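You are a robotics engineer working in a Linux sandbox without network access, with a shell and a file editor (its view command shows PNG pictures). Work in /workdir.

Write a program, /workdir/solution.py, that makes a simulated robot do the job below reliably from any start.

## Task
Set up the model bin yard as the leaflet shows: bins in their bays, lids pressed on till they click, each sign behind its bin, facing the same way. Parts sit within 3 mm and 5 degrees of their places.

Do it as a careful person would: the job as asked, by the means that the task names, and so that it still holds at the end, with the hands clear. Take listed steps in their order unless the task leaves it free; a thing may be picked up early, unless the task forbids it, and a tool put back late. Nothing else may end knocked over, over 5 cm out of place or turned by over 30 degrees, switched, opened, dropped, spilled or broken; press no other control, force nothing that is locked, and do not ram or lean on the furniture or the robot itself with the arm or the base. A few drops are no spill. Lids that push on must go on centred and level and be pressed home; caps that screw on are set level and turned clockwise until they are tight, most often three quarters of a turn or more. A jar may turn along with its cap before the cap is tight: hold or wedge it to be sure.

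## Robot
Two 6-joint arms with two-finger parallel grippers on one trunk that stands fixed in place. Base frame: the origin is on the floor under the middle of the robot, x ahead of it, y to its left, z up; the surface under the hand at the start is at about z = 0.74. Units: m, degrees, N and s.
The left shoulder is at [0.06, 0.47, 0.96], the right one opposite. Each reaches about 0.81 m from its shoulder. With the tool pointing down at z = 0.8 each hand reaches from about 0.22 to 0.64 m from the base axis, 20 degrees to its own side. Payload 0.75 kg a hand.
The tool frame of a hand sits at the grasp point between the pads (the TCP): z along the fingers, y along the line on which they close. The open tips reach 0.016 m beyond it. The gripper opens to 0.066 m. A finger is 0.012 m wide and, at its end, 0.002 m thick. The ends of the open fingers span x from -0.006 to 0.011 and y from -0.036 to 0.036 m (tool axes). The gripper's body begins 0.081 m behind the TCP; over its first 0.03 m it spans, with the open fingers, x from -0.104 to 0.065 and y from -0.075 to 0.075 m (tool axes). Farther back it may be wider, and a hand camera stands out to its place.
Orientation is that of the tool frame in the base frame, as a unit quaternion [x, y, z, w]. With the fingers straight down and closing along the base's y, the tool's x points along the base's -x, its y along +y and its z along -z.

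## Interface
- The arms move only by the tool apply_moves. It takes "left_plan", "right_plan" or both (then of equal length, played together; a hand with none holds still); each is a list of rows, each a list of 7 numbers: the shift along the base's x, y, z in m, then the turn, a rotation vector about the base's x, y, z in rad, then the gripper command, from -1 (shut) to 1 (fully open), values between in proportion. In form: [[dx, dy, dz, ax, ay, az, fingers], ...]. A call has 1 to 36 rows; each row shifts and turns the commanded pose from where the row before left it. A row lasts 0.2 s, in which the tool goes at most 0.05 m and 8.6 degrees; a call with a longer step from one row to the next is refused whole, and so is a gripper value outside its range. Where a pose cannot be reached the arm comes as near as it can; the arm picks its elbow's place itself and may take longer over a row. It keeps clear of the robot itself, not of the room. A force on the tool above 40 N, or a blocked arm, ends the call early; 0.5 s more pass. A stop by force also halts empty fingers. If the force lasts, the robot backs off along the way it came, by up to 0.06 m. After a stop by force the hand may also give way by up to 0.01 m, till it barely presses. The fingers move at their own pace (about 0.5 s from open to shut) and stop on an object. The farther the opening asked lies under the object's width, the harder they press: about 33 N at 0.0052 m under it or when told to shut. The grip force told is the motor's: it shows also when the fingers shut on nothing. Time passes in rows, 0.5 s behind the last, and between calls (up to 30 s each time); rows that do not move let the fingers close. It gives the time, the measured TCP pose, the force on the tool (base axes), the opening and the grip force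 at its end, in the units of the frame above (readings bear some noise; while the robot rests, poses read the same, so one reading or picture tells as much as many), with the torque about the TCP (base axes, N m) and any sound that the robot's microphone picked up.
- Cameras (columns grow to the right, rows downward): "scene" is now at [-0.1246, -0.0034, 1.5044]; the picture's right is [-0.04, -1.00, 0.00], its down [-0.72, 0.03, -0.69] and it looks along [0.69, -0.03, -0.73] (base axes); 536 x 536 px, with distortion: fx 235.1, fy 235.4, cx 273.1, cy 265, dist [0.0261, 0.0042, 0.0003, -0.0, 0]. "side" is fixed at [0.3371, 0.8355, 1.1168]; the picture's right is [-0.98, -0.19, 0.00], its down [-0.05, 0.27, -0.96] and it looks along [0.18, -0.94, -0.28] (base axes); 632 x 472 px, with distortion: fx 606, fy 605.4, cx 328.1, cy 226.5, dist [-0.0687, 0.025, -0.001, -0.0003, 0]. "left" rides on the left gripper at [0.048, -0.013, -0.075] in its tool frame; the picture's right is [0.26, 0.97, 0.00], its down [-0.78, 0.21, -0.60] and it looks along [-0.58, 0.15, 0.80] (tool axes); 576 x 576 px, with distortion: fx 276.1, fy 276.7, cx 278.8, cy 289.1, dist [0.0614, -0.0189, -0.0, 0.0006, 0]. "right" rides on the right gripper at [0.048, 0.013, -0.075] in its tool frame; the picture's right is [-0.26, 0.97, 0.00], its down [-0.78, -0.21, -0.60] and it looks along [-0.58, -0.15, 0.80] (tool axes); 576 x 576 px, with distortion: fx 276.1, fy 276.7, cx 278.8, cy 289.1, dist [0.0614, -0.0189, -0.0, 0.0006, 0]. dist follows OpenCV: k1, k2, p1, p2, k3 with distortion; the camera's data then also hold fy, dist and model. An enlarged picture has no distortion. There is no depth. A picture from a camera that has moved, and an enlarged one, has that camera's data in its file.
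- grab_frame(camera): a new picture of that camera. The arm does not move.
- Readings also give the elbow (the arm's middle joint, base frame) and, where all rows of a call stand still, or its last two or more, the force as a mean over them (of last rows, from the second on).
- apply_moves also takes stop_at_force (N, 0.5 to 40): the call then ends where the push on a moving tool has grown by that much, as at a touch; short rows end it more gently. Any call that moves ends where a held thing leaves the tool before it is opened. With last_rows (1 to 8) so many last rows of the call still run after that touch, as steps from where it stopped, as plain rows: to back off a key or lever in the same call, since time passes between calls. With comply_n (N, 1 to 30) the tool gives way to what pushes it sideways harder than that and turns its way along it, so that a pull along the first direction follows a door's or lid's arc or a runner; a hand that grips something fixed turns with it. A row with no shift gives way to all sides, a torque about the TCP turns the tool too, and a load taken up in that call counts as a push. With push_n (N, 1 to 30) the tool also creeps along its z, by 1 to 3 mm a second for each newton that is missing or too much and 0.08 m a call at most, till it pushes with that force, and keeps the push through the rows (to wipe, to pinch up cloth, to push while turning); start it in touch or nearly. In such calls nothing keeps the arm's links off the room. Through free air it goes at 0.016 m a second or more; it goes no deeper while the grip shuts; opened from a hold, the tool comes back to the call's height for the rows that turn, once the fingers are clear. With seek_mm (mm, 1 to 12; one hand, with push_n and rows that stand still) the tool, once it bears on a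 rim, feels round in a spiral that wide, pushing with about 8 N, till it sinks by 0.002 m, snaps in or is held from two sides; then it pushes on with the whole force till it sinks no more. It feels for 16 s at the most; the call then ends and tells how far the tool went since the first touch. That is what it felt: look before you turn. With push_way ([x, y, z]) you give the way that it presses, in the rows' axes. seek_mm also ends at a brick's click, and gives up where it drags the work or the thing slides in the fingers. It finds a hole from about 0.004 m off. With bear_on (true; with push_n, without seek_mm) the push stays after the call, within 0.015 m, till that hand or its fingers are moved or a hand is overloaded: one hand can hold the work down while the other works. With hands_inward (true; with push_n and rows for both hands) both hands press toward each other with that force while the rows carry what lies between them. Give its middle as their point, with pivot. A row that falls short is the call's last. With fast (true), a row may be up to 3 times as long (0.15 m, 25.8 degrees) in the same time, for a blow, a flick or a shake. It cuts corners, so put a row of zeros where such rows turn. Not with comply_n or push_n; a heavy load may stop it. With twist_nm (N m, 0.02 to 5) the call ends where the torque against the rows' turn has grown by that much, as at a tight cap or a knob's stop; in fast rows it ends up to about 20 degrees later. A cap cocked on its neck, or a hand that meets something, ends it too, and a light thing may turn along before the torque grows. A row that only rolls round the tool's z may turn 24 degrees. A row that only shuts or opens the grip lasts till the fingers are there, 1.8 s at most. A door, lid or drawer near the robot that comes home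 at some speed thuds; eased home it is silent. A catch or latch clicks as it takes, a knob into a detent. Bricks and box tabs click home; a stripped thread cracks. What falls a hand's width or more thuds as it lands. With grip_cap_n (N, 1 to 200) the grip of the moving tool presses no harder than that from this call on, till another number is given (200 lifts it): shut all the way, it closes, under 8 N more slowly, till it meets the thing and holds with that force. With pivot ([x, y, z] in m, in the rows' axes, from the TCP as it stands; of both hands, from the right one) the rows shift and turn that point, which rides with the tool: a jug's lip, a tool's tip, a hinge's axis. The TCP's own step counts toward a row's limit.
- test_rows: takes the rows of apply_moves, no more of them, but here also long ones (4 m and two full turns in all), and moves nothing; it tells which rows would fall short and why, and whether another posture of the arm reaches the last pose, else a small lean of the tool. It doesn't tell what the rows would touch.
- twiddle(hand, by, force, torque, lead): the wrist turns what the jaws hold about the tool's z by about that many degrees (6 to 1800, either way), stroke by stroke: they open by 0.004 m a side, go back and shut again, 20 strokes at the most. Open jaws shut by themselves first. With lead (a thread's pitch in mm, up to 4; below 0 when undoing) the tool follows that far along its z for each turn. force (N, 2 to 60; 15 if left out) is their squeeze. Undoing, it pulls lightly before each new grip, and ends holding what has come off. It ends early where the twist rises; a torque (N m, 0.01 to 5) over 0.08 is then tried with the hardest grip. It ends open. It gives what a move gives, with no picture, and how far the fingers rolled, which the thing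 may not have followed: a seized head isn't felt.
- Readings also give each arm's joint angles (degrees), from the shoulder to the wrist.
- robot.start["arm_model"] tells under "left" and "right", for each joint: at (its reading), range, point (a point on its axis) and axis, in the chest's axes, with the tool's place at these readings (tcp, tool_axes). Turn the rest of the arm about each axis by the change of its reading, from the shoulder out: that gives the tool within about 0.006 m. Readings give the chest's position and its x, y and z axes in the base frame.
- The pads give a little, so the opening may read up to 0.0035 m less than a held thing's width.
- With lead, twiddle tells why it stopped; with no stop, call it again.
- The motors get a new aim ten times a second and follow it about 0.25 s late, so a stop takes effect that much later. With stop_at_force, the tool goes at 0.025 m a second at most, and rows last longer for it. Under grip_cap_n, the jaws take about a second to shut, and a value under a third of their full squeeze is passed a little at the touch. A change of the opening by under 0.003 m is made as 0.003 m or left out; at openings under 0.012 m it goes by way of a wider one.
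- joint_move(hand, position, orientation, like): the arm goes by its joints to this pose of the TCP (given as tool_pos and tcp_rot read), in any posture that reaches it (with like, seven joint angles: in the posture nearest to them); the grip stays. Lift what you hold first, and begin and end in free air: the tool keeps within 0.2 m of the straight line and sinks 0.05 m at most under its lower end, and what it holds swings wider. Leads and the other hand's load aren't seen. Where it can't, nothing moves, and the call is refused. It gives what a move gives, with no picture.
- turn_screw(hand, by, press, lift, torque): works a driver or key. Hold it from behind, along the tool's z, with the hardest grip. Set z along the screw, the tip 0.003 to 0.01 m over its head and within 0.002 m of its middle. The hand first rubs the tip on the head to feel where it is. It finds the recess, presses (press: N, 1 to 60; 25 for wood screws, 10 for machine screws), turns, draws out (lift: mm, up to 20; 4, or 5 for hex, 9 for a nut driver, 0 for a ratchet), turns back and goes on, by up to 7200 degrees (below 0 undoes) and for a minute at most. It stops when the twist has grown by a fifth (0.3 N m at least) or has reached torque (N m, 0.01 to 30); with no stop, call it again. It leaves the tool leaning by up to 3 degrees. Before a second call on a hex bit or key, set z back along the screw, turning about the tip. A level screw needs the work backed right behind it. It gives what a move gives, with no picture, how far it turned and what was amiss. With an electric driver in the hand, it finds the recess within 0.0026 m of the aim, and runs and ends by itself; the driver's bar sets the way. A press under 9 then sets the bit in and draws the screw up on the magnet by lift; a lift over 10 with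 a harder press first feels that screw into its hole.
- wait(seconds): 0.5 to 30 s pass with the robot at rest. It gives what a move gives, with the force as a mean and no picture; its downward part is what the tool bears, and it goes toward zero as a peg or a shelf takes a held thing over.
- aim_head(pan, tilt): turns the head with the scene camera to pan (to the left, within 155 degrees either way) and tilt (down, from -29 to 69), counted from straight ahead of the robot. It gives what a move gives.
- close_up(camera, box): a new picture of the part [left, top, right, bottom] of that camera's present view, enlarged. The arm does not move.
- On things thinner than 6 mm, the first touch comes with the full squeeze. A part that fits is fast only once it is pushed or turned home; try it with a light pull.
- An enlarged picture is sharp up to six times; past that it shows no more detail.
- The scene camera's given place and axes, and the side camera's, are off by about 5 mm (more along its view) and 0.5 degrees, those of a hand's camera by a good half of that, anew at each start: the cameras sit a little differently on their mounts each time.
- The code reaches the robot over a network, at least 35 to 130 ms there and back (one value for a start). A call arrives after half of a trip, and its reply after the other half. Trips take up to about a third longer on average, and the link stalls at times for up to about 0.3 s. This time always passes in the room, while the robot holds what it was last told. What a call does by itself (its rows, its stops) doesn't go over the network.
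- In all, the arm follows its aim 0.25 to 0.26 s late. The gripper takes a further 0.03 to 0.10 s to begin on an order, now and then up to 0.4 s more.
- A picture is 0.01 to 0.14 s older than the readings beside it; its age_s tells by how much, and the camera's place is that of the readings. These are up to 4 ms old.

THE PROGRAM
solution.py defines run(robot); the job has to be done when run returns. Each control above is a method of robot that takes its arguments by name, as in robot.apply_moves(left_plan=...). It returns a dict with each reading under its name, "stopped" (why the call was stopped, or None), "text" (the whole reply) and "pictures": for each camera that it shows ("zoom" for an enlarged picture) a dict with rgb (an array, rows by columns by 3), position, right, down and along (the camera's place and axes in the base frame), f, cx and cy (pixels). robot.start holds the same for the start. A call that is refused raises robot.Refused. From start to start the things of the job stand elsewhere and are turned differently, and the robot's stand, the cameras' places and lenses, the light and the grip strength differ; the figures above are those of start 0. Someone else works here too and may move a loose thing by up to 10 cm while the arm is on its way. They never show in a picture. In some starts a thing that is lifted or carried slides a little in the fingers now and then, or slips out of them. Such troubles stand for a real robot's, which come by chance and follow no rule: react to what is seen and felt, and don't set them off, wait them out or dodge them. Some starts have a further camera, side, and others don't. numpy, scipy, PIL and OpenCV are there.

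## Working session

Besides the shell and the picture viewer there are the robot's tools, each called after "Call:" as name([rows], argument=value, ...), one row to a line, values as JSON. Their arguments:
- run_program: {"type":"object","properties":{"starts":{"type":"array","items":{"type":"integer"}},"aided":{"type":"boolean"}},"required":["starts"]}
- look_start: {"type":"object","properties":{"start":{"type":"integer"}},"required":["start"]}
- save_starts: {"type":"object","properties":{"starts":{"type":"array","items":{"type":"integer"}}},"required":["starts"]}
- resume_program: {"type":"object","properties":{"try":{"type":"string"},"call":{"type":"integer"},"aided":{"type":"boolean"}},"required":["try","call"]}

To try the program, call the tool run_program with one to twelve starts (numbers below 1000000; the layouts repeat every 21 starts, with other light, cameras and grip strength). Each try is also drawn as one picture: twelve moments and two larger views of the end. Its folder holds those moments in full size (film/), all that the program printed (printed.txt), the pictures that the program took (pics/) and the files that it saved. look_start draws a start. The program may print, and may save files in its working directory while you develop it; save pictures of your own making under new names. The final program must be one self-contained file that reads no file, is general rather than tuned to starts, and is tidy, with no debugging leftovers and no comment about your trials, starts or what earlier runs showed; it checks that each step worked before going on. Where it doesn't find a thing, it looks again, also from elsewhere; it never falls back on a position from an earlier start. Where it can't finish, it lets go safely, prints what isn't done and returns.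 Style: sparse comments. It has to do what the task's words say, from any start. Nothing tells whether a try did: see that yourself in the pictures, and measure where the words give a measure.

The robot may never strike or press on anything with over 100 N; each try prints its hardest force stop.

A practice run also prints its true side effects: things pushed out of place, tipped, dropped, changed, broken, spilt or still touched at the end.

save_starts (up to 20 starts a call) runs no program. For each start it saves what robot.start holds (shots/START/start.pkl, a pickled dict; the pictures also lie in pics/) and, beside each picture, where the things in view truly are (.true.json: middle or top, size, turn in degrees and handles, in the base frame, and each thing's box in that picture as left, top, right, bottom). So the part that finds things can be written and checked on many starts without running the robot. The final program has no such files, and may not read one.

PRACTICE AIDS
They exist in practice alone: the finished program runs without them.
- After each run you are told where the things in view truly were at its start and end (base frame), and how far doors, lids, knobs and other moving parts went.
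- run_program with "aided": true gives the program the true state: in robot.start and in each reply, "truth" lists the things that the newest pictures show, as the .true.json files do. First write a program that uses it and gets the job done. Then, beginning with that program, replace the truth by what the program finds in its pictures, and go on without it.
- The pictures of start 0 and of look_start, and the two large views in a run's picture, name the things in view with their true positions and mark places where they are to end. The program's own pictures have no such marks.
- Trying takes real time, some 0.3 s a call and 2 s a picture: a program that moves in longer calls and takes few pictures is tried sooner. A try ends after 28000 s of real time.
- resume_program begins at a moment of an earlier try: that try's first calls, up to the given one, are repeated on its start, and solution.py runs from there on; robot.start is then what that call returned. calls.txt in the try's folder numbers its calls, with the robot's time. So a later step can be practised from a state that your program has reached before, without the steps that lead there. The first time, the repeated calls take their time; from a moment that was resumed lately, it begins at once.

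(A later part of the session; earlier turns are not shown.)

```bash
cd /workdir && cat src/d_parts.py src/e_arm.py src/f_find.py
```

```text
# ---------------------------------------------------------------- the parts of the model

# Each part has its origin under its middle, x to the right and y to the back, as the leaflet shows it.
COLUMNS = {'blue': -123, 'yellow': -41, 'red': 41, 'green': 123}
SLAB, WALL, WALL_Y = 18, 40, 58
# how deep a part sinks in from the rim, and its y and z on the base then
DEPTHS = {'bin': 9 * MM, 'lid': 5 * MM, 'sign': 20 * MM}
PLACES = {'bin': (-18.1, 9), 'lid': (-18.1, 81), 'sign': (WALL_Y, 20)}
# a bin enters a little too far back: its wheels roll it into the bay
ENTRIES = {'bin': pose((0, 2.5 * MM, 0)), 'lid': np.eye(4), 'sign': np.eye(4)}


def base_shape():
    shape = Shape()
    shape.solid(block(336, 144, 0, SLAB), 'dark')
    shape.outline(ring(336, 144, SLAB), 'plain', sides=(1, 2, 3))
    shape.solid(block(336, 28, SLAB, WALL, y=WALL_Y), 'brown')
    shape.outline(ring(336, 28, WALL, y=WALL_Y), 'plain')
    half = [(21.25, -40.4), (21.25, -10), (26.8, -10), (26.8, 11.8)]
    bay = half + [(-x, y) for x, y in half[::-1]]
    for column in COLUMNS.values():
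        shape.outline([(column + x, y, SLAB) for x, y in bay], 'dark')
        shape.outline(ring(74, 16, SLAB + 0.4, 0, column, -58), 'light')
        shape.outline(ring(10.7, 10.7, WALL, 0, column, WALL_Y), 'dark')
    return shape


def bin_shape(colour):
    shape = Shape()
    shape.solid(np.vstack([ring(40, 42, 0, 4), ring(50, 52, 75.5, 4.5), ring(49, 51, 76, 4)]), colour)
    shape.outline(ring(45, 47, 76, 2.7), 'plain')
    shape.solid(block(33.5, 3.4, 68, 71.4, y=32), colour)
    angles = np.linspace(0, 2 * np.pi, 14, endpoint=False)
    for side in (1, -1):
        shape.solid([(side * x, 19 + 10 * np.cos(a), 10 + 10 * np.sin(a)) for x in (21.4, 25.7) for a in angles], 'black')
    return shape


def lid_shape(colour):
    shape = Shape()
    shape.solid(block(44, 46, 0, 4))
    shape.solid(block(53, 55, 4, 12, 1.8), colour)
    shape.solid(block(30, 12, 10, 24, 2), colour)
    shape.outline(ring(52, 54, 11.5), 'plain')
    shape.outline(ring(29, 11, 23.5), 'plain')
    return shape


def sign_shape(colour):
    shape = Shape()
    shape.solid(np.vstack([ring(7.6, 7.6, 0), ring(10, 10, 1.6), ring(10, 10, 84)]), 'plain')
    shape.solid(block(46, 12, 84, 130, 1.1), colour)
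    shape.outline([(x, -6.15, 107 + y) for x, y, _ in ring(37.1, 37.1, 0, 2.5)], 'pale')
    return shape


def finger_shape(side):
    shape = Shape()
    corners = [(8.6, 0, 16.6), (8.6, 1.6, 16.6), (-1.2, -0.1, 16.4), (-26.1, 6.6, -55), (22, 4, -55),
               (19.4, 22.8, -35), (-10, 22.8, -35)]
    shape.solid(np.array(corners) * [1, side, 1], 'black')
    shape.solid(block(54, 66, -95, -27, 12, x=5, y=side * 39))
    return shape


FINGERS = {side: finger_shape(side) for side in (1, -1)}
FINGERTIP = np.array([3.7, 0, 16.4]) * MM


def fingers_at(tool, width):
    return [(shape, tool @ pose((0, side * width / 2, 0))) for side, shape in FINGERS.items()]


def hand_shape():
    shape = Shape()
    shape.solid(block(80, 150, -115, -81))
    shape.solid(block(66, 50, -145, -81, x=-71))
    shape.solid(block(34, 56, -100, -62, x=51))
    shape.solid(block(90, 90, -250, -115))
    return shape


HAND_BODY = hand_shape()


SHAPES = {'base': lambda colour: base_shape(), 'bin': bin_shape, 'lid': lid_shape, 'sign': sign_shape}
# the ways down, in its own frame, with which a thing can lie on the table; standing comes first
DOWNS = {'base': [-UP], 'bin': [-UP, (1, 0, 0), (-1, 0, 0), (0, 1, 0), (0, -1, 0), UP],
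         'lid': [-UP, (1, 0, 0), (0, 1, 0), UP, (0, 1, 1)], 'sign': [-UP, (0, 1, 0), (0, -1, 0), (1, 0, 0), (-1, 0, 0)]}


class Thing:
    def __init__(self, kind, colour):
        self.kind, self.colour = kind, colour
        self.name = 'base' if kind == 'base' else f'{colour} {kind}'
        self.shape = SHAPES[kind](colour)
        self.middle = next(self.shape.V[ids] for ids, _, tint in self.shape.solids if tint == colour).mean(0)
        self.skin = self.shape.skin()
        self.rests = [self.rest(down) for down in DOWNS[kind]]
        self.T = self.last_seen = self.taken_from = None
        self.home = self.clicked = False
        self.failed_holds = []

    def rest(self, down):
        """Its pose when it lies that way on a floor at height 0."""
        planes = ConvexHull(self.shape.V).equations
        face = planes[np.argmax(planes[:, :3] @ down / -(planes @ [*self.middle, 1]))]
        R = Rotation.align_vectors([-UP], [face[:3]])[0].as_matrix()
        return pose(-face[3] * UP - R @ self.middle * [1, 1, 0], R)

    def lose(self):
        self.last_seen, self.T, self.home = self.centre(), None, False

    def body(self, T=None):
        return self.shape, self.T if T is None else T

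    def centre(self, T=None):
        return at(self.T if T is None else T, self.middle)

    def foot(self, T=None):
        return at(self.T if T is None else T, self.shape.V)[:, 2].min()

    def twins(self, T):
        """The pose and those that are easily mistaken for it."""
        turns = {'base': [0], 'bin': [0, 90, 180, 270], 'lid': [0, 90], 'sign': [0, 180]}[self.kind]
        return [T @ flat(0, 0, 0, angle * DEG) for angle in turns]

    def places(self, base):
        """The poses in which it is at home on a base in that pose."""
        T = base @ pose(np.array([COLUMNS[self.colour], *PLACES[self.kind]]) * MM)
        return [T, T @ flat(0, 0, 0, np.pi)] if self.kind == 'lid' else [T]

    def place(self, base):
        return min(self.places(base), key=lambda T: norm(gap(T, self.T)[3:]))

    def seated(self, base, lean):
        off = gap(self.place(base), self.T)
        return norm(off[:2]) < 3.5 * MM and abs(off[2]) < 2.7 * MM and norm(off[3:5]) < lean and abs(off[5]) < 5 * DEG


# ---------------------------------------------------------------- arms

UPPER, FOREARM, HAND = np.array([0.06, 0, 0.3]), 0.3, 0.1997
LIMITS = np.array([[-150, 150], [-100, 66], [36, 168], [-160, 160], [14, 120], [-165, 165]]) * DEG
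# how far each joint's aim runs ahead before the joint follows
PLAY = np.array([0.16, 0.74, 0.37, 0.22, 0.24, 0.19]) * DEG
# likely size of an arm's errors: joint offsets, its stand's place and turn, its hand's place and turn
ERRORS = np.r_[np.array([1.2, 0.8, 0.8, 2.5, 2, 2.5]) * DEG, np.array([1.5, 1.5, 3]) * MM, np.array([0.4, 0.4, 0.1]) * DEG,
               np.ones(3) * MM, np.ones(3) * 0.4 * DEG]
OPEN = 0.066


class Trouble(Exception):
    """A step did not work out."""


def tool_turn(heading, tilt=0.0, lean=0.0):
    """Fingers down and the camera looking along the heading; tilt swings the tips that way, lean to the side."""
    return rz(heading) @ rx(lean) @ ry(np.pi - tilt)


class Arm:
    """Poses are where the tool truly is, as far as the errors of the readings are known."""

    def __init__(self, robot, side):
        self.robot, self.side = robot, side
        self.shoulder = np.array([0.06, 0.47 if side == 'left' else -0.47, 0.9601])
        self.rest = pose((0.33, 1.06 * self.shoulder[1], 1.05), tool_turn(0))
        self.error = np.zeros(len(ERRORS))
        self.slack, self.ahead = np.zeros(6), np.zeros(6)
        self.fingers = 1.0
        self.held = self.in_hand = self.held_width = None
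        self.held_over = False
        self.heard = ''
        self.note(robot.start)

    def note(self, reply):
        R = Rotation.from_quat(reply[self.side + '_tcp_rot']).as_matrix()
        self.q = self.solve(pose(reply[self.side + '_tool_pos'], R))
        self.width = reply[self.side + '_gripper_width']
        self.force = np.array(reply[self.side + '_ft_force'])

    def forward(self, q):
        R = rz(q[0]) @ ry(q[1])
        elbow = self.shoulder + R @ UPPER
        R = R @ ry(q[2])
        wrist = elbow + FOREARM * R[:, 2]
        R = R @ rz(q[3]) @ ry(q[4]) @ rz(q[5])
        return pose(wrist + HAND * R[:, 2], R)

    def solve(self, T):
        x, y, z = T[:3, 3] - HAND * T[:3, 2] - self.shoulder
        a = norm(UPPER)
        bend = np.arccos(np.clip((x * x + y * y + z * z - a * a - FOREARM ** 2) / (2 * a * FOREARM), -1, 1))
        rise = np.arctan2(np.hypot(x, y), z) - np.arctan2(FOREARM * np.sin(bend), a + FOREARM * np.cos(bend))
        crank = np.arctan2(UPPER[0], UPPER[2])
        swing = np.arctan2(y, x)
        W = (rz(swing) @ ry(rise + bend)).T @ T[:3, :3]
        return np.array([swing, rise - crank, bend + crank, np.arctan2(W[1, 2], W[0, 2]),
                         np.arccos(np.clip(W[2, 2], -1, 1)), np.arctan2(W[2, 1], -W[2, 0])])

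    def true(self, q, error=None):
        e = self.error if error is None else error
        return about(self.shoulder, e[6:12]) @ self.forward(q + e[:6]) @ about(np.zeros(3), e[12:])

    def joints(self, T):
        e = self.error
        return self.solve(inv(about(self.shoulder, e[6:12])) @ T @ inv(about(np.zeros(3), e[12:]))) - e[:6]

    @property
    def tool(self):
        return self.true(self.q)

    def error_slopes(self):
        T = self.tool
        return np.array([gap(T, self.true(self.q, self.error + d)) for d in np.eye(len(ERRORS)) * 1e-4]).T / 1e-4

    def leeway(self, q):
        """How far the joints would be from their limits."""
        return np.minimum(q - LIMITS[:, 0], LIMITS[:, 1] - q).min()

    def margin(self, T):
        return self.leeway(self.joints(T))

    def send(self, postures, **options):
        """Moves the joints' aims as the postures differ from the present one; False if something stopped that."""
        before = self.q
        poses = [self.forward(q) for q in [before, *postures]]
        steps = []
        for A, B in zip(poses, poses[1:]):
            step = gap(A, B)
            n = int(max(norm(step[:3]) / 0.048, norm(step[3:]) / (8.3 * DEG))) + 1
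            steps += [step / n] * n
        for first in range(0, len(steps), 36):
            rows = [[*map(float, step), self.fingers] for step in steps[first:first + 36]]
            reply = self.robot.apply_moves(**{self.side + '_plan': rows}, **options)
            self.note(reply)
            self.heard += str(reply.get('heard', ''))
            odd = [l for l in reply['text'].split('\n') if not l.startswith(('t:', 'left', 'right', 'chest', 'head', 'truth', 'stops so'))]
            if odd:
                trace('   !', str(odd)[:400])
            if reply['stopped']:
                break
        if len(postures) > 2:
            for step in np.diff([before, *postures], axis=0):
                self.slack = np.clip(self.slack + step, -PLAY, PLAY)
        else:
            self.slack = np.clip(self.slack + postures[-1] - self.q, -PLAY - 0.08 * DEG, PLAY + 0.08 * DEG)
        self.ahead = self.ahead + postures[-1] - self.q
        if reply['stopped']:
            self.slack, self.ahead = np.zeros(6), np.zeros(6)
        if self.held and (self.width < self.held_width - 6 * MM or 'left the tool' in str(reply['stopped'])):
            lost, self.held = self.held, None
            lost.T = self.tool @ self.in_hand if lost.kind != 'base' else lost.T
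            raise Trouble(f'the {lost.name} slipped out')
        return not reply['stopped']

    def line(self, goals, stride=0.03, start=None):
        """Postures that take the tool on straight lines through the goals."""
        postures = []
        for A, B in zip([self.tool if start is None else start, *goals], goals):
            step = gap(A, B)
            n = int(max(norm(step[:3]) / stride, norm(step[3:]) / (5 * DEG))) + 1
            postures += [self.joints(moved(A, t * step)) for t in np.arange(1, n + 1) / n]
        return postures

    def swing(self, goals):
        """Postures that take the joints evenly from one goal to the next."""
        postures = [self.q]
        for goal in goals:
            a, b = postures[-1], self.joints(goal)
            n = int(max(norm(gap(self.true(a), goal)[:3]) / 0.032, np.abs(b - a).max() / (7.5 * DEG))) + 1
            postures += list(np.linspace(a, b, n + 1)[1:])
        return postures[1:]

    def raised(self, T, height):
        """The pose lifted to at least that height, and drawn in as far as the reach demands."""
        lifted = shifted(T, UP * max(0, height - T[2, 3]))
        inward = (self.shoulder - T[:3, 3]) * [1, 1, 0]
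        options = [shifted(lifted, share * inward) for share in np.arange(0, 0.3, 0.02)]
        return max(options, key=lambda each: min(self.margin(each), 2 * DEG))

    def follow(self, postures, **options):
        """Goes through the postures, with each joint's aim ahead by its play."""
        lead, aims = -self.slack, []
        for q, step in zip(postures, np.diff([self.q, *postures], axis=0)):
            lead = np.clip(lead + self.slack + 4 * step, -PLAY, PLAY) - self.slack
            aims.append(q + lead)
        return self.send(aims, **options)

    def travel(self, goals, stride=0.03, **options):
        postures = self.line(goals, stride)
        return self.follow(postures, **options) if len(postures) > 2 else self.nudge(goals[-1], **options)

    def brace(self):
        """Call while nothing bears on the tool, before the moves made with bear."""
        self.ahead = self.slack.copy()

    def bear(self, goals, stride=0.015):
        """Aims at the goals like a spring, however far something holds the tool back."""
        aim = self.q + self.ahead - self.slack
        return self.follow([q + self.slack - self.ahead for q in self.line(goals, stride, self.true(aim))])

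    def nudge(self, goal, **options):
        """A short move that also takes up the play of the joints."""
        wanted = self.joints(goal) - self.q
        weight = np.tanh(wanted / (0.12 * DEG))
        return self.send([self.q + wanted + weight * PLAY - np.abs(weight) * self.slack], **options)

    def settle(self, goal, within=1.5 * MM, tries=4):
        for _ in range(tries):
            off = gap(self.tool, goal)
            if norm(off[:3]) < within and norm(off[3:]) < 1.5 * DEG:
                return
            self.travel([goal])

    def push(self, newtons, **options):
        self.send([self.q] * 6, push_n=newtons, push_way=[0, 0, -1], **options)
        self.slack = np.zeros(6)

    def grip(self, width, **options):
        self.fingers = float(np.clip(2 * width / OPEN - 1, -1, 1))
        self.send([self.q], **options)

    def release(self, width=OPEN):
        self.held = None
        self.grip(width)


# ---------------------------------------------------------------- finding things on the table

def plan_view(wide, tiles):
    """The scene camera's pictures joined into one that looks straight down, a pixel to a millimetre."""
    eye = wide.T[:3, 3]
    rows, columns = np.round((FIELD[1] - FIELD[0]) / MM).astype(int)
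    x, y = np.meshgrid(FIELD[1, 0] - MM * np.arange(rows), FIELD[1, 1] - MM * np.arange(columns), indexing='ij')
    ground = np.stack([x, y, np.full_like(x, TABLE)], -1)
    rough = read(wide.raw, wide.project(ground)[0])
    rgb = rough.copy()
    for tile in tiles:
        uv = tile.project(ground)[0]
        covered = tile.inside(uv, 1)
        if covered.any():
            sharp = read(tile.raw, uv)[covered]
            rgb[covered] = sharp * rough[covered].mean() / sharp.mean()
    cy, cx = (FIELD[1] - eye[:2]) / MM + 0.5
    return View({'rgb': rgb, 'position': eye, 'right': [0, -1, 0], 'down': [-1, 0, 0], 'along': -UP,
                 'f': (eye[2] - TABLE) / MM, 'cx': cx, 'cy': cy}, wide.cast)


def painted(view, bodies, corner, size, colour):
    """A window in which 1 marks the colour, 2 what is black, 3 the first body's rest and 4 the other bodies."""
    canvas = np.zeros(size[::-1], np.uint8)
    layers = []
    for number, (shape, T) in enumerate(bodies):
        uv, depth = view.project(at(T, shape.V))
        for ids, _, kind in shape.solids:
            if depth[ids].min() > 0.005:
                mark = 4 if number else 1 if kind == colour else 2 if kind == 'black' else 3
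                layers.append((norm(at(T, shape.V[ids].mean(0)) - view.T[:3, 3]) + 0.2 * (kind == 'dark'), uv[ids], mark))
    for _, points, mark in sorted(layers, key=lambda layer: -layer[0]):
        cv2.fillConvexPoly(canvas, cv2.convexHull(np.round((points - corner) * 16).astype(np.int32)), mark, shift=4)
    shape, T = bodies[0]
    sight = at(inv(T), view.T[:3, 3])
    panel = [a for a, _, kind, normal in shape.lines if kind == 'pale' and normal @ (sight - shape.V[a]) > 0]
    if panel:
        points = view.project(at(T, shape.V[panel]))[0]
        cv2.fillConvexPoly(canvas, cv2.convexHull(np.round((points - corner) * 16).astype(np.int32)), 3, shift=4)
    return canvas


def window(image, corner, size):
    return cv2.warpAffine(image, np.array([[1, 0, -corner[0]], [0, 1, -corner[1]]], float), tuple(map(int, size)))


def frame_of(view, thing, T, border):
    uv = np.clip(view.project(at(T, thing.shape.V))[0], -200, view.size + 200)
    corner = np.floor(uv.min(0)).astype(int) - border
    return corner, np.ceil(uv.max(0)).astype(int) + border - corner


def likeness(view, thing, T, others=()):
    """How well the thing's colours agree with the picture there, from 0 to 1."""
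    corner, size = frame_of(view, thing, T, 12)
    marks = painted(view, [thing.body(T), *others], corner, size, thing.colour)
    seen = window(np.ones(view.size[::-1], np.float32), corner, size) > 0
    tint, black = window(view.tint(thing.colour), corner, size), window(view.tint('black'), corner, size)
    own, wheels = (marks == 1) & seen, (marks == 2) & seen
    near = cv2.dilate(own.astype(np.uint8), np.ones((17, 17))).astype(bool) & ~own & (marks != 4)
    # deep shade tells little about the colour
    lit = 1 - 0.75 * black * (1 - tint)
    return (tint[own].sum() + 2 * black[wheels].sum()) / (lit[own].sum() + 2 * wheels.sum() + tint[near].sum() + 30)


def patches(view, colour, least):
    mask = cv2.morphologyEx((view.tint(colour) > 0.5).astype(np.uint8), cv2.MORPH_CLOSE, np.ones((5, 5)))
    _, _, stats, middles = cv2.connectedComponentsWithStats(mask)
    found = []
    for (x, y, w, h, area), middle in zip(stats[1:], middles[1:]):
        if area >= least:
            found.append(middle)
            if min(w, h) > 20 and 90 < max(w, h) < 260 and colour != 'brown':
                found += [np.array([x + w * a, y + h * b]) for a in (0.25, 0.75) for b in (0.25, 0.75)]
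    return found


def guesses(view, thing, rests, reach=24):
    """Places where a patch of the thing's colour has the thing's outline, the best first."""
    tint, black = view.tint(thing.colour), view.tint('black')
    found = []
    for middle, rest in itertools.product(patches(view, thing.colour, 1500 if thing.kind == 'base' else 250), rests):
        ground = view.on_level(middle, thing.centre(rest)[2])
        if not within(ground, FIELD):
            continue
        for yaw in np.arange(0, 360, 6 if thing.kind == 'base' else 15) * DEG:
            T = flat(0, 0, 0, yaw) @ rest
            T = shifted(T, ground - thing.centre(T))
            corner, size = frame_of(view, thing, T, 8)
            marks = painted(view, [thing.body(T)], corner, size, thing.colour)
            own, wheels = (marks == 1).astype(np.float32), (marks == 2).astype(np.float32)
            weights = own - (cv2.dilate(own, np.ones((15, 15))) - own)
            score = cv2.matchTemplate(window(tint, corner - reach, size + 2 * reach), weights, cv2.TM_CCORR)
            if wheels.any():
                score += cv2.matchTemplate(window(black, corner - reach, size + 2 * reach), 2 * wheels, cv2.TM_CCORR)
            _, best, _, place = cv2.minMaxLoc(score / (own.sum() + 2 * wheels.sum() + 30))
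            found.append((best, shifted(T, view.on_level(middle + np.array(place) - reach, ground[2]) - ground)))
    kept = []
    for best, T in sorted(found, key=lambda item: -item[0]):
        if best > 0.25 and all(norm(gap(T, other)[:3]) > 0.02 or norm(gap(T, other)[3:]) > 25 * DEG for other in kept):
            kept.append(T)
    return kept


def find(view, thing, starts, others):
    """How well the thing fits the picture near the best of these poses, and its pose there."""
    def tried(T):
        fit = refine(view, [thing.body(T)], thing.centre(T), spread(10, 1, 0.3, 10), others)
        return np.sqrt(fit.share * likeness(view, thing, fit.D @ T, others)) * min(1, fit.count / 15), fit.D @ T

    if not starts:
        return 0, None
    return top(map(tried, thing.twins(top(map(tried, starts))[1])))
```

```bash
cd /workdir && cat src/g_sight.py src/h_plan.py
```

```text
# ---------------------------------------------------------------- keeping track of things

STRAY = spread(0.35, 0.35, 0.1, 0.1)


class Sight:
    """Knows where things are, and learns the arms' errors from pictures of the base."""

    def __init__(self, robot, arms):
        self.robot, self.arms = robot, arms
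        self.base = Thing('base', 'brown')
        self.parts = [Thing(kind, colour) for kind in ('bin', 'lid', 'sign') for colour in COLUMNS]
        self.covariance = np.diag(np.square(np.r_[ERRORS, ERRORS, 0.01, 0.01, 2 * DEG]))
        self.scene_fix = np.eye(4)
        self.casts, self.mounts, self.read_mounts = {}, {}, {}
        self.scene = self.plan = self.space = None
        for arm in arms:
            self.mount_camera(arm, robot.start['pictures'][arm.side])

    def mount_camera(self, arm, picture):
        """Finds from the fingertips how the hand's camera sits."""
        view = View(picture)
        prior = spread(3, 3, 0.3, 0.3)
        fit = refine(view, fingers_at(arm.tool, arm.width), view.T[:3, 3], prior, reaches=(30, 22, 16, 10, 6, 3, 2))
        self.casts[arm.side] = view.cast
        self.read_mounts[arm.side] = inv(arm.tool) @ view.T
        self.mounts[arm.side] = inv(fit.D @ arm.tool) @ view.T

    def bodies(self, *without):
        return [thing.body() for thing in [self.base, *self.parts] if thing.T is not None and thing not in without]

    def points(self, *without):
        things = [thing for thing in [self.base, *self.parts] if thing.T is not None and thing not in without]
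        return np.vstack([np.zeros((0, 3))] + [at(thing.T, thing.skin) for thing in things])

    def move_base(self, T):
        T = flat(*T[:2, 3], TABLE, yaw_of(T))
        for part in self.parts:
            if part.home:
                part.T = T @ inv(self.base.T) @ part.T
        self.base.T = T

    def forget_base(self):
        self.covariance[-3:, -3:] += np.diag(np.square([0.015, 0.015, 4 * DEG]))

    def zoom(self, camera, wide, point, radius):
        (u, v), depth = wide.project(point)
        half = float(np.clip(wide.f[0] * radius / max(depth, 0.02), wide.size[0] / 12, wide.size[0] / 3))
        u, v = np.clip([u, v], half, wide.size - half)
        box = [float(u - half), float(v - half), float(u + half), float(v + half)]
        view = View(self.robot.close_up(camera=camera, box=box)['pictures']['zoom'], wide.cast)
        view.T = wide.T
        return view

    def overview(self):
        wide = View(self.robot.grab_frame(camera='scene')['pictures']['scene'])
        self.scene = wide.T, [wide] + [self.zoom('scene', wide, (0.52, y, TABLE), 0.28) for y in (0.38, -0.38, 0)]
        return self.lay_out()

    def lay_out(self):
        T, views = self.scene
        for view in views:
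            view.T = self.scene_fix @ T
        self.plan = plan_view(views[0], views[1:])
        return self.plan

    def find_base(self, view, hands=()):
        base = self.base
        others = self.bodies(base) + list(hands)
        best = find(view, base, [] if base.T is None else [base.T], others)
        if best[0] < 0.8:
            best = top([best, find(view, base, guesses(view, base, [pose((0, 0, TABLE))])[:6], others)])
        trace('find base', round(best[0], 2))
        if best[0] > 0.5:
            self.move_base(best[1])
            self.forget_base()
        return best[0] > 0.5

    def find_part(self, view, part, hands=()):
        """Searches the view for the part: in its place, standing about, or fallen over."""
        others = self.bodies(part) + list(hands)
        best = find(view, part, part.places(self.base.T)[:1], others)
        for rests in (part.rests[:1], part.rests[1:]):
            if best[0] < 0.75:
                best = top([best, find(view, part, guesses(view, part, [shifted(T, UP * BOARD) for T in rests])[:10], others)])
        part.T = best[1] if best[0] > 0.5 else None
        trace('survey', part.name, round(best[0], 2), miss(part))
        return best[0]

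    def find_parts(self):
        """Checks the parts against the latest plan view, and searches for those that have moved."""
        held = [arm.held for arm in self.arms]
        for part in self.parts:
            if part.T is not None and part not in held:
                like = likeness(self.plan, part, part.T, self.bodies(part))
                trace('check', part.name, round(like, 2))
                if like < (0.35 if part.home else 0.7):
                    part.lose()
        scores = {part: self.find_part(self.plan, part) for part in self.parts if part.T is None}
        # what was partly hidden shows better once the things before it are known
        for part in scores:
            if scores[part] < 0.7:
                self.find_part(self.plan, part)

    def map_floor(self):
        self.space = floor_space(self.plan, self.bodies(*(part for part in self.parts if not part.home)))

    def mend_scene_camera(self):
        """Corrects the scene camera's place so that the latest plan view shows the base where the hands saw it."""
        plan = self.plan
        fit = locate(plan, [self.base.body()], plan.T[:3, 3], spread(5, 6, 0.5, 0.5), self.bodies(self.base), 24, 1)
        trace('mend', fit.share, fit.count, fit.step / UNITS)
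        if fit.good():
            self.scene_fix = inv(fit.D) @ self.scene_fix
            self.lay_out()

    def look(self, arm):
        view = View(self.robot.grab_frame(camera=arm.side)['pictures'][arm.side], self.casts[arm.side])
        self.casts[arm.side] = view.cast
        q = arm.solve(view.T @ inv(self.read_mounts[arm.side]))
        arm.slack, arm.ahead, arm.q = arm.slack + arm.q - q, arm.ahead + arm.q - q, q
        self.attach(arm, view)
        return view

    def attach(self, arm, view):
        view.T = arm.tool @ self.mounts[arm.side]
        if arm.held and arm.held is not self.base:
            arm.held.T = arm.tool @ arm.in_hand

    def see_base(self, arm, view, reach=0):
        """The base's pose as the hand's picture shows it; improves the knowledge of the arm's errors."""
        base, centre = self.base, arm.tool[:3, 3]
        first = self.arms.index(arm) * len(ERRORS)
        G = np.zeros((6, len(self.covariance)))
        G[:, first:first + len(ERRORS)] = -arm.error_slopes()
        G[:2, -3:-1] = np.eye(2)
        G[:, -1] = np.r_[np.cross(UP, centre - base.T[:3, 3]), UP]
        kept = self.covariance.copy()
        kept[-3:, -3:] += np.diag(np.square([0.3 * MM, 0.3 * MM, 0.1 * DEG]))
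        loose = kept.copy()
        loose[-3:, -3:] += np.diag(np.square([0.015, 0.015, 4 * DEG]))
        prior = G @ loose @ G.T + STRAY
        others = self.bodies(base) + fingers_at(arm.tool, arm.width)
        fit = locate(view, [base.body()], centre, prior, others, reach, 0.75)
        trace('  base', arm.side, round(fit.share, 2), fit.count, (fit.step / UNITS).round(1))
        if not fit.good(0.7, 60):
            return None
        pull = (fit.information + np.linalg.inv(prior)) @ fit.step
        for P in (kept, loose):
            stiffness = np.linalg.inv(G @ P @ G.T + STRAY)
            after = np.linalg.inv(fit.information + stiffness)
            step = after @ pull
            if step @ stiffness @ step < 25:
                break
        gain = P @ G.T @ stiffness
        change = gain @ step
        self.covariance = P - gain @ (np.linalg.inv(stiffness) - after) @ gain.T
        seen = inv(arm.tool) @ fit.D @ base.T
        for number, each in enumerate(self.arms):
            each.error = each.error + change[number * len(ERRORS):(number + 1) * len(ERRORS)]
        self.move_base(flat(*(base.T[:2, 3] + change[-3:-1]), TABLE, yaw_of(base.T) + change[-1]))
        self.attach(arm, view)
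        trace('    ->', miss(base), (arm.error[:6] / DEG).round(1))
        return arm.tool @ seen

    def track_base(self, arm):
        """Finds the held base again, which turns between the fingers as it drags on the table."""
        view, tip = self.look(arm), at(arm.tool, FINGERTIP)
        best = (0, arm.tool @ arm.in_hand)
        for angle in (0, -6, 6, -12, 12, -18, 18, -24, 24):
            self.move_base(about(tip, np.r_[0, 0, 0, UP * angle * DEG]) @ arm.tool @ arm.in_hand)
            others = self.bodies(self.base) + fingers_at(arm.tool, arm.width)
            fit = refine(view, [self.base.body()], tip, spread(6, 2, 0.5, 5), others, reaches=(22, 14, 8, 5, 3, 2))
            if fit.good(0.6, 50) and fit.share > best[0]:
                best = fit.share, fit.D @ self.base.T
            if best[0] > 0.85:
                break
        self.move_base(best[1])
        self.forget_base()
        trace('  track', round(best[0], 2), angle, miss(self.base), arm.width, arm.force, (gap(arm.tool @ arm.in_hand, self.base.T) / UNITS).round(1))
        arm.in_hand = inv(arm.tool) @ self.base.T
        return best[0] > 0

    def need_base(self, arm, view):
        for reach in (0, 50):
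            if (seen := self.see_base(arm, view, reach)) is not None:
                return seen
        raise Trouble('the base is not where it was')

    def see(self, arm, view, part, prior, reach=0, poses=None):
        """Fits a part to the hand's picture, from its pose as known or from each of the poses in turn."""
        others = self.bodies(part) + fingers_at(arm.tool, arm.width)
        found = []
        for T in poses or [part.T]:
            fit = locate(view, [part.body(T)], part.centre(T), prior, others, reach, 0.6)
            like = likeness(view, part, fit.D @ T, others)
            trace('  ', part.name, round(fit.share, 2), fit.count, round(like, 2), (fit.step / UNITS).round(1))
            found.append((fit.share * like * fit.good(0.42, 25), fit.D @ T))
            if found[-1][0] > 0.5 and fit.share > 0.75:
                break
        quality, T = top(found)
        if quality < 0.3:
            return 0
        part.T = T
        trace('    ->', miss(part))
        if arm.held is part:
            arm.in_hand = inv(arm.tool) @ part.T
        return quality

    def see_loose(self, arm, view, part, reach):
        """Fits a part that lies about, which may be turned, tilted or farther off than thought."""
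        before = part.T
        quality = self.see(arm, view, part, spread(6, 3, 0.7, 4), reach, part.twins(before))
        if quality < 0.5:
            first = part.T
            if self.see(arm, view, part, spread(12, 8, 8, 10), 70, part.twins(before)) > 1.1 * quality:
                return True
            part.T = first
        return quality > 0

    def see_neighbours(self, arm, view, part):
        for other in self.parts:
            if other is not part and other.T is not None and not other.home and norm(other.centre() - part.centre()) < 0.15:
                before = other.T
                if view.inside(view.project(other.centre())[0], 30) and self.see(arm, view, other, spread(6, 2, 0.5, 3), 40) < 0.5:
                    other.T = before

    def see_held(self, arm, view, prior):
        """Fits the held part, which may have swung between the fingertips."""
        part, tool = arm.held, arm.tool
        poses = [about(at(tool, FINGERTIP), np.r_[0, 0, 0, tool[:3, 1] * angle * DEG]) @ part.T for angle in (0, -10, 10, -22, 22)]
        quality = self.see(arm, view, part, prior)
        if quality < 0.42 and not self.see(arm, view, part, spread(5, 5, 6, 4), 30, [part.T, *poses]) and not quality:
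            raise Trouble(f'the {part.name} is not seen in the hand')


# ---------------------------------------------------------------- planning

def clearance(tool, width, points, load=None, floor=TABLE):
    """Least distance of the hand, and of a load given as shape and pose in the hand, from the points and the floor."""
    bodies = [(HAND_BODY, tool), *fingers_at(tool, width)] + ([(load[0], tool @ load[1])] if load else [])
    return min(min(shape.distance(at(inv(T), points)), at(T, shape.V)[:, 2].min() - floor) for shape, T in bodies)


def backed(tool, distance):
    return tool @ pose((0, 0, -distance))


def hold_at(point, heading, tilt, lean, depth=0.0):
    """The tool's pose with the pads on the point and the fingertips so far past it."""
    R = tool_turn(heading * DEG, tilt * DEG, lean * DEG)
    return pose(np.array(point) * MM - R @ (FINGERTIP - UP * depth * MM), R)


class Grasp:
    """A way to hold a thing, in the thing's own frame; closing, the fingers square it to themselves."""

    def __init__(self, point, heading, tilt, lean, depth, width, opening, cost, lift=0.0):
        self.T = hold_at(point, heading, tilt, lean, depth)
        self.in_hand = inv(hold_at(point, heading, tilt, 0, depth))
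        self.width, self.opening, self.cost, self.lift = width * MM, opening * MM, cost, lift


def grasps(kind):
    tilts = range(-40, 41, 5)
    if kind == 'base':
        wall = [Grasp((x, WALL_Y, 23 + abs(tilt) / 15 + abs(lean) / 3), heading, tilt, lean, 0, 28, 46,
                      abs(x) / 30 + abs(tilt) / 15 + abs(lean) / 2 + 2 * (x * np.cos(heading * DEG) > 60), 0.045)
                for x in (-160, -140, -100, -60, -20, 20, 60, 100, 140, 160) for heading in (0, 180)
                for tilt in (-35, -20, 0, 15, 30, 40) for lean in (0, -8, 8, -16, 16)]
        ribs = [Grasp((x, -25 + tilt * heading / 450, 11 + abs(tilt) / 15), heading, tilt, 0, 0, 39, 58,
                      3 + abs(x) / 30 + abs(tilt) / 15, 0.02)
                for x in (-82, 0, 82) for heading in (90, -90) for tilt in (-30, -15, 0, 15, 30, 40)]
        return wall + ribs
    # the steep tilts serve to right what has fallen over
    steep = [-135, -120, -90, -60, -52, -45, 45, 52, 60, 90, 120, 135]
    if kind == 'bin':
        across = [Grasp((0, 0, 57 - max(0, abs(tilt) - 35) / 8), heading, tilt, lean, 6, 47, 66, abs(tilt - 10) / 8 + abs(lean) / 1.5)
                  for heading in (90, -90) for tilt in [*tilts, *steep] for lean in (0, -4, 4, -8, 8, -12, 12, -16, 16)]
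        return across + [Grasp((0, 0, 42), heading, tilt, 0, 6, 48, 66, 12 + abs(tilt) / 8)
                         for heading in (0, 180) for tilt in steep if abs(tilt) > 50]
    if kind == 'lid':
        bar = [Grasp((0, 0, 17.5 + abs(tilt) / 20), heading, tilt, lean, 4, *((29, 44) if heading % 180 else (11, 28)),
                     abs(tilt) / 6 + abs(lean))
               for heading in (0, 90, 180, 270) for tilt in tilts for lean in (0, -6, 6)]
        return bar + [Grasp((0, 0, 9), heading, tilt, 0, 3, 53, 66, 20)
                      for heading in (0, 90, 180, 270) for tilt in [*steep, 180]]
    return [Grasp((0, 0, 107), heading, tilt, lean, 6 if abs(tilt) < 45 else 1, 45, 62,
                  abs(tilt - 15) / 6 + abs(lean) + 6 * (heading < 0))
            for heading in (90, -90) for tilt in [*tilts, *steep] for lean in (0, -5, 5)]


GRASPS = {kind: grasps(kind) for kind in ('base', 'bin', 'lid', 'sign')}


def floor_space(plan, bodies):
    """For each pixel of the plan view, the distance to what stands on the table besides these bodies."""
    _, s, v = cv2.split(plan.hsv)
    taken = ((s > 0.25) | (v < 0.4 * plan.white)).astype(np.uint8)
    own = np.zeros_like(taken)
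    for shape, T in bodies:
        cv2.fillConvexPoly(own, cv2.convexHull(plan.project(at(T, shape.V))[0].astype(np.int32)), 1)
    taken[cv2.dilate(own, np.ones((15, 15))) > 0] = 0
    taken = cv2.morphologyEx(taken, cv2.MORPH_OPEN, np.ones((7, 7)))
    return cv2.distanceTransform(1 - taken, cv2.DIST_L2, 5) * MM


def space_at(space, xy):
    cells = np.clip(np.round((FIELD[1] - xy) / MM).astype(int), 0, np.array(space.shape) - 1)
    return space[cells[..., 0], cells[..., 1]]


def slide_route(space, start, goal, farthest):
    """Poses on which the base slides from start to goal, well clear of other things."""
    axes = [goal[0, 3] + np.arange(-6, 40) * 0.01, goal[1, 3] + np.arange(-45, 46) * 0.01, yaw_of(goal) + np.arange(72) * 5 * DEG]
    axes[1] = axes[1][np.abs(axes[1]) < 0.3]
    places = np.stack(np.meshgrid(axes[0], axes[1], indexing='ij'), -1)
    corners = ring(336, 144, 0) * MM
    rim = np.vstack([np.linspace(a, b, int(norm(b - a) / 0.012)) for a, b in zip(corners, np.roll(corners, 1, 0))])
    room = []
    for yaw in axes[2]:
        xy = places[:, :, None] + (rim @ rz(yaw).T)[:, :2]
        room.append(np.minimum(space_at(space, xy), farthest - xy[..., 0]).min(-1))
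    toll = 1 + 60 * np.exp(-np.maximum(np.stack(room, -1), -0.02) / 0.008)
    ids = np.arange(toll.size).reshape(toll.shape)
    links = []
    for step in list(itertools.product((-1, 0, 1), repeat=3))[:13]:
        inner = np.s_[1:-1, 1:-1]
        a, b = ids[inner].ravel(), np.roll(ids, step, (0, 1, 2))[inner].ravel()
        links.append((norm(np.array(step) * [1, 1, 1.3]) * (toll.flat[a] + toll.flat[b]), a, b))
    cost, a, b = map(np.concatenate, zip(*links))

    def cell(T):
        return ids[np.abs(axes[0] - T[0, 3]).argmin(), np.abs(axes[1] - T[1, 3]).argmin(), np.abs(wrap(axes[2] - yaw_of(T))).argmin()]

    onward = dijkstra(coo_matrix((cost, (a, b)), (ids.size, ids.size)), False, cell(goal), True)[1]
    chain = [cell(start)]
    while onward[chain[-1]] >= 0:
        chain.append(onward[chain[-1]])
    route = np.array([axis[k] for axis, k in zip(axes, np.unravel_index(chain, ids.shape))]).T
    route = np.vstack([[*start[:2, 3], yaw_of(start)], route[1:-1], [*goal[:2, 3], yaw_of(goal)]])
    route[:, 2] = np.unwrap(route[:, 2])
    for _ in range(3):
        route[1:-1] = (route[:-2] + route[1:-1] + route[2:]) / 3
    return [flat(x, y, TABLE, yaw) for x, y, yaw in route]


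def skids(grasp, route):
    """How far the far side of the base may stray by each pose of the route, as it turns between the fingers."""
    lever = -at(grasp.T, FINGERTIP) * [1, 1, 0]
    way = lever / norm(lever)
    far = way / np.abs(way[:2] / [0.168, 0.072]).max()
    total = [0.0]
    for A, B in zip(route, route[1:]):
        step = at(inv(A) @ B, far) - far
        aside = abs(np.cross(way, step)[2]) + 0.5 * max(0, way @ step)
        twist = abs(gap(A, B)[5]) * max(0, 0.045 - grasp.lift) * 1.5
        total.append(total[-1] + twist + max(0, aside - norm(step) * 0.062 / norm(lever)))
    return np.array(total)


def pick_slide(arms, route, riders, points):
    """The arm and grasp that take the base farthest along the route, and how many poses far."""
    options = []
    for arm, grasp in itertools.product(arms, GRASPS['base']):
        if arm.margin(backed(route[0] @ grasp.T, 0.04)) < 2 * DEG:
            continue
        count, roll = 0, arm.joints(route[0] @ grasp.T)[5]
        for T, skid in zip(route, skids(grasp, route)):
            q = arm.joints(T @ grasp.T)
            if arm.leeway(q) < 2.5 * DEG or abs(q[5] - roll) > 1 or skid > 0.02:
                break
            count, roll = count + 1, q[5]
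        options.append((count + 8 * (count == len(route)) - grasp.cost, count, arm, grasp))
    best = None
    for merit, count, arm, grasp in sorted(options, key=lambda option: -option[0]):
        if best and merit < best[0]:
            break
        start = route[0] @ grasp.T
        if count < 2 or min(clearance(backed(start, d), grasp.opening, np.vstack([points, at(route[0], riders)]))
                            for d in (0, 0.03)) < 5 * MM:
            continue
        clear = next((k for k in range(1, count) if clearance(route[k] @ grasp.T, grasp.opening, points) < 0.009), count)
        merit = clear + 8 * (clear == len(route)) - grasp.cost
        if clear > 1 and (not best or merit > best[0]):
            best = merit, clear, arm, grasp
    if not best:
        raise Trouble('no hand can get at the base')
    return best[2], best[3], best[1]


def reach_for(arm, tool, rise):
    """The joints' leeway in degrees around a pose in which the hand takes or leaves a part."""
    if tool[2, 2] > -np.cos(62 * DEG):
        return -1
    return min(arm.margin(T) for T in (tool, backed(tool, 0.05), shifted(tool, UP * rise))) / DEG


def pick_grasp(arm, part, start, goals, points):
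    """Merit, grasp and goal of the best way for the arm to take the part from the start to one of the goals."""
    options = []
    for grasp in GRASPS[part.kind]:
        here = reach_for(arm, start @ grasp.T, 0.03)
        if here > 1.5:
            cost = grasp.cost + sum(8 * np.exp(-norm(gap(T, grasp.T)[3:]) / (20 * DEG)) for T in part.failed_holds)
            for goal in goals:
                there = reach_for(arm, goal @ inv(grasp.in_hand), 0.045)
                if there > 3:
                    options.append((min(here, 6) + min(there, 12) / 2 - cost - norm(gap(start, goal)[3:]), grasp, goal))
    best, rooms = (-np.inf, None, None), {}
    for merit, grasp, goal in sorted(options, key=lambda option: -option[0]):
        if merit + 12 < best[0]:
            break
        if grasp not in rooms:
            tool, floor = start @ grasp.T, min(part.foot(start), BOARD)
            rooms[grasp] = min(clearance(T, grasp.opening, points, floor=floor)
                               for T in (tool, backed(tool, 0.025), backed(tool, 0.05), shifted(tool, UP * 0.03)))
        if rooms[grasp] > 0.5 * MM:
            room = min(rooms[grasp], clearance(goal @ inv(grasp.in_hand), grasp.width + 0.01, points)) / MM
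            merit += min(room, 12) - 4 * max(0, 4 - room)
            if room > 0.5 and merit > best[0]:
                best = merit, grasp, goal
    return best


def free_spots(arm, space, points):
    """Up to three places on the bare table, well apart and within the arm's reach."""
    grid = np.array(list(itertools.product(np.arange(0.28, 0.62, 0.02), np.arange(-0.5, 0.51, 0.02))))
    room = np.minimum(space_at(space, grid), [np.linalg.norm(points[:, :2] - xy, axis=1).min() for xy in grid])
    merit = np.minimum(room, 0.1) - 0.15 * np.abs(np.linalg.norm(grid - arm.shoulder[:2], axis=1) - 0.43)
    spots = []
    for k in np.argsort(-merit):
        if len(spots) < 3 and room[k] > 0.06 and all(norm(grid[k] - xy) > 0.12 for xy in spots):
            spots.append(grid[k])
    return spots


def pick_stopover(arm, helpers, part, places, spots, points):
    """Arm, grasp and a pose on the table from which the part is better taken to its place."""
    rests = part.rests[1:] if part.kind == 'sign' else part.rests
    poses = [flat(*xy, TABLE, yaw * DEG) @ rest for xy in spots for rest in rests for yaw in range(0, 360, 45)]
    onward = [(pick_grasp(arm, part, T, places, points)[0], T) for T in poses]
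    choices = [[T for merit, T in onward if merit > least] for least in (10, 0, -np.inf)]
    choices += [[T for T in poses if lean_of(T) < lean_of(part.T) - 30 * DEG], poses]
    for goals, helper in itertools.product(choices, helpers):
        _, grasp, goal = pick_grasp(helper, part, part.T, goals, points)
        if grasp:
            return helper, grasp, goal
    raise Trouble(f'the {part.name} cannot be taken')


def pick_flight(arm, goal, points):
    """Postures that bring the hand to the goal, as low as is safe."""
    load = (arm.held.shape, arm.in_hand) if arm.held else None

    def room(T):
        return clearance(T, arm.width, points, load, TABLE + 0.02)

    ends = [(T[:3, 3], room(T)) for T in (arm.tool, goal)]
    best = (-np.inf, None)
    for height in (0, 0.87, 0.91, 0.95, 0.99, 1.03, 1.07):
        if height and height < min(arm.tool[2, 3], goal[2, 3]):
            continue
        via = [arm.raised(T, height) for T in (arm.tool, goal) if T[2, 3] < height]
        postures = arm.swing(via + [goal])
        spare = min(room(T) - min(0.028, *(near - 2 * MM + 0.3 * norm(T[:3, 3] - p) for p, near in ends))
                    for T in map(arm.true, postures))
        best = top([best, (spare, postures)])
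        if spare > 0:
            break
    return best[1]


def viewpoints(arm, target, height):
    """Reachable poses at that height in which the hand's camera faces the target, the most natural first."""
    toward = np.arctan2(*(target - arm.shoulder)[1::-1])
    found = []
    for swing, tilt in ((0, 0), (-55, 15), (55, 10), (0, -20), (0, 20), (-25, 20), (25, 20), (0, 35)):
        heading = toward + swing * DEG
        away = (height + 0.075 - target[2]) * np.tan((tilt + 28) * DEG) - 0.05
        T = pose((*(target - rz(heading)[:, 0] * away)[:2], height), tool_turn(heading, tilt * DEG))
        if arm.margin(T) > 4 * DEG:
            found.append(T)
    return found
```

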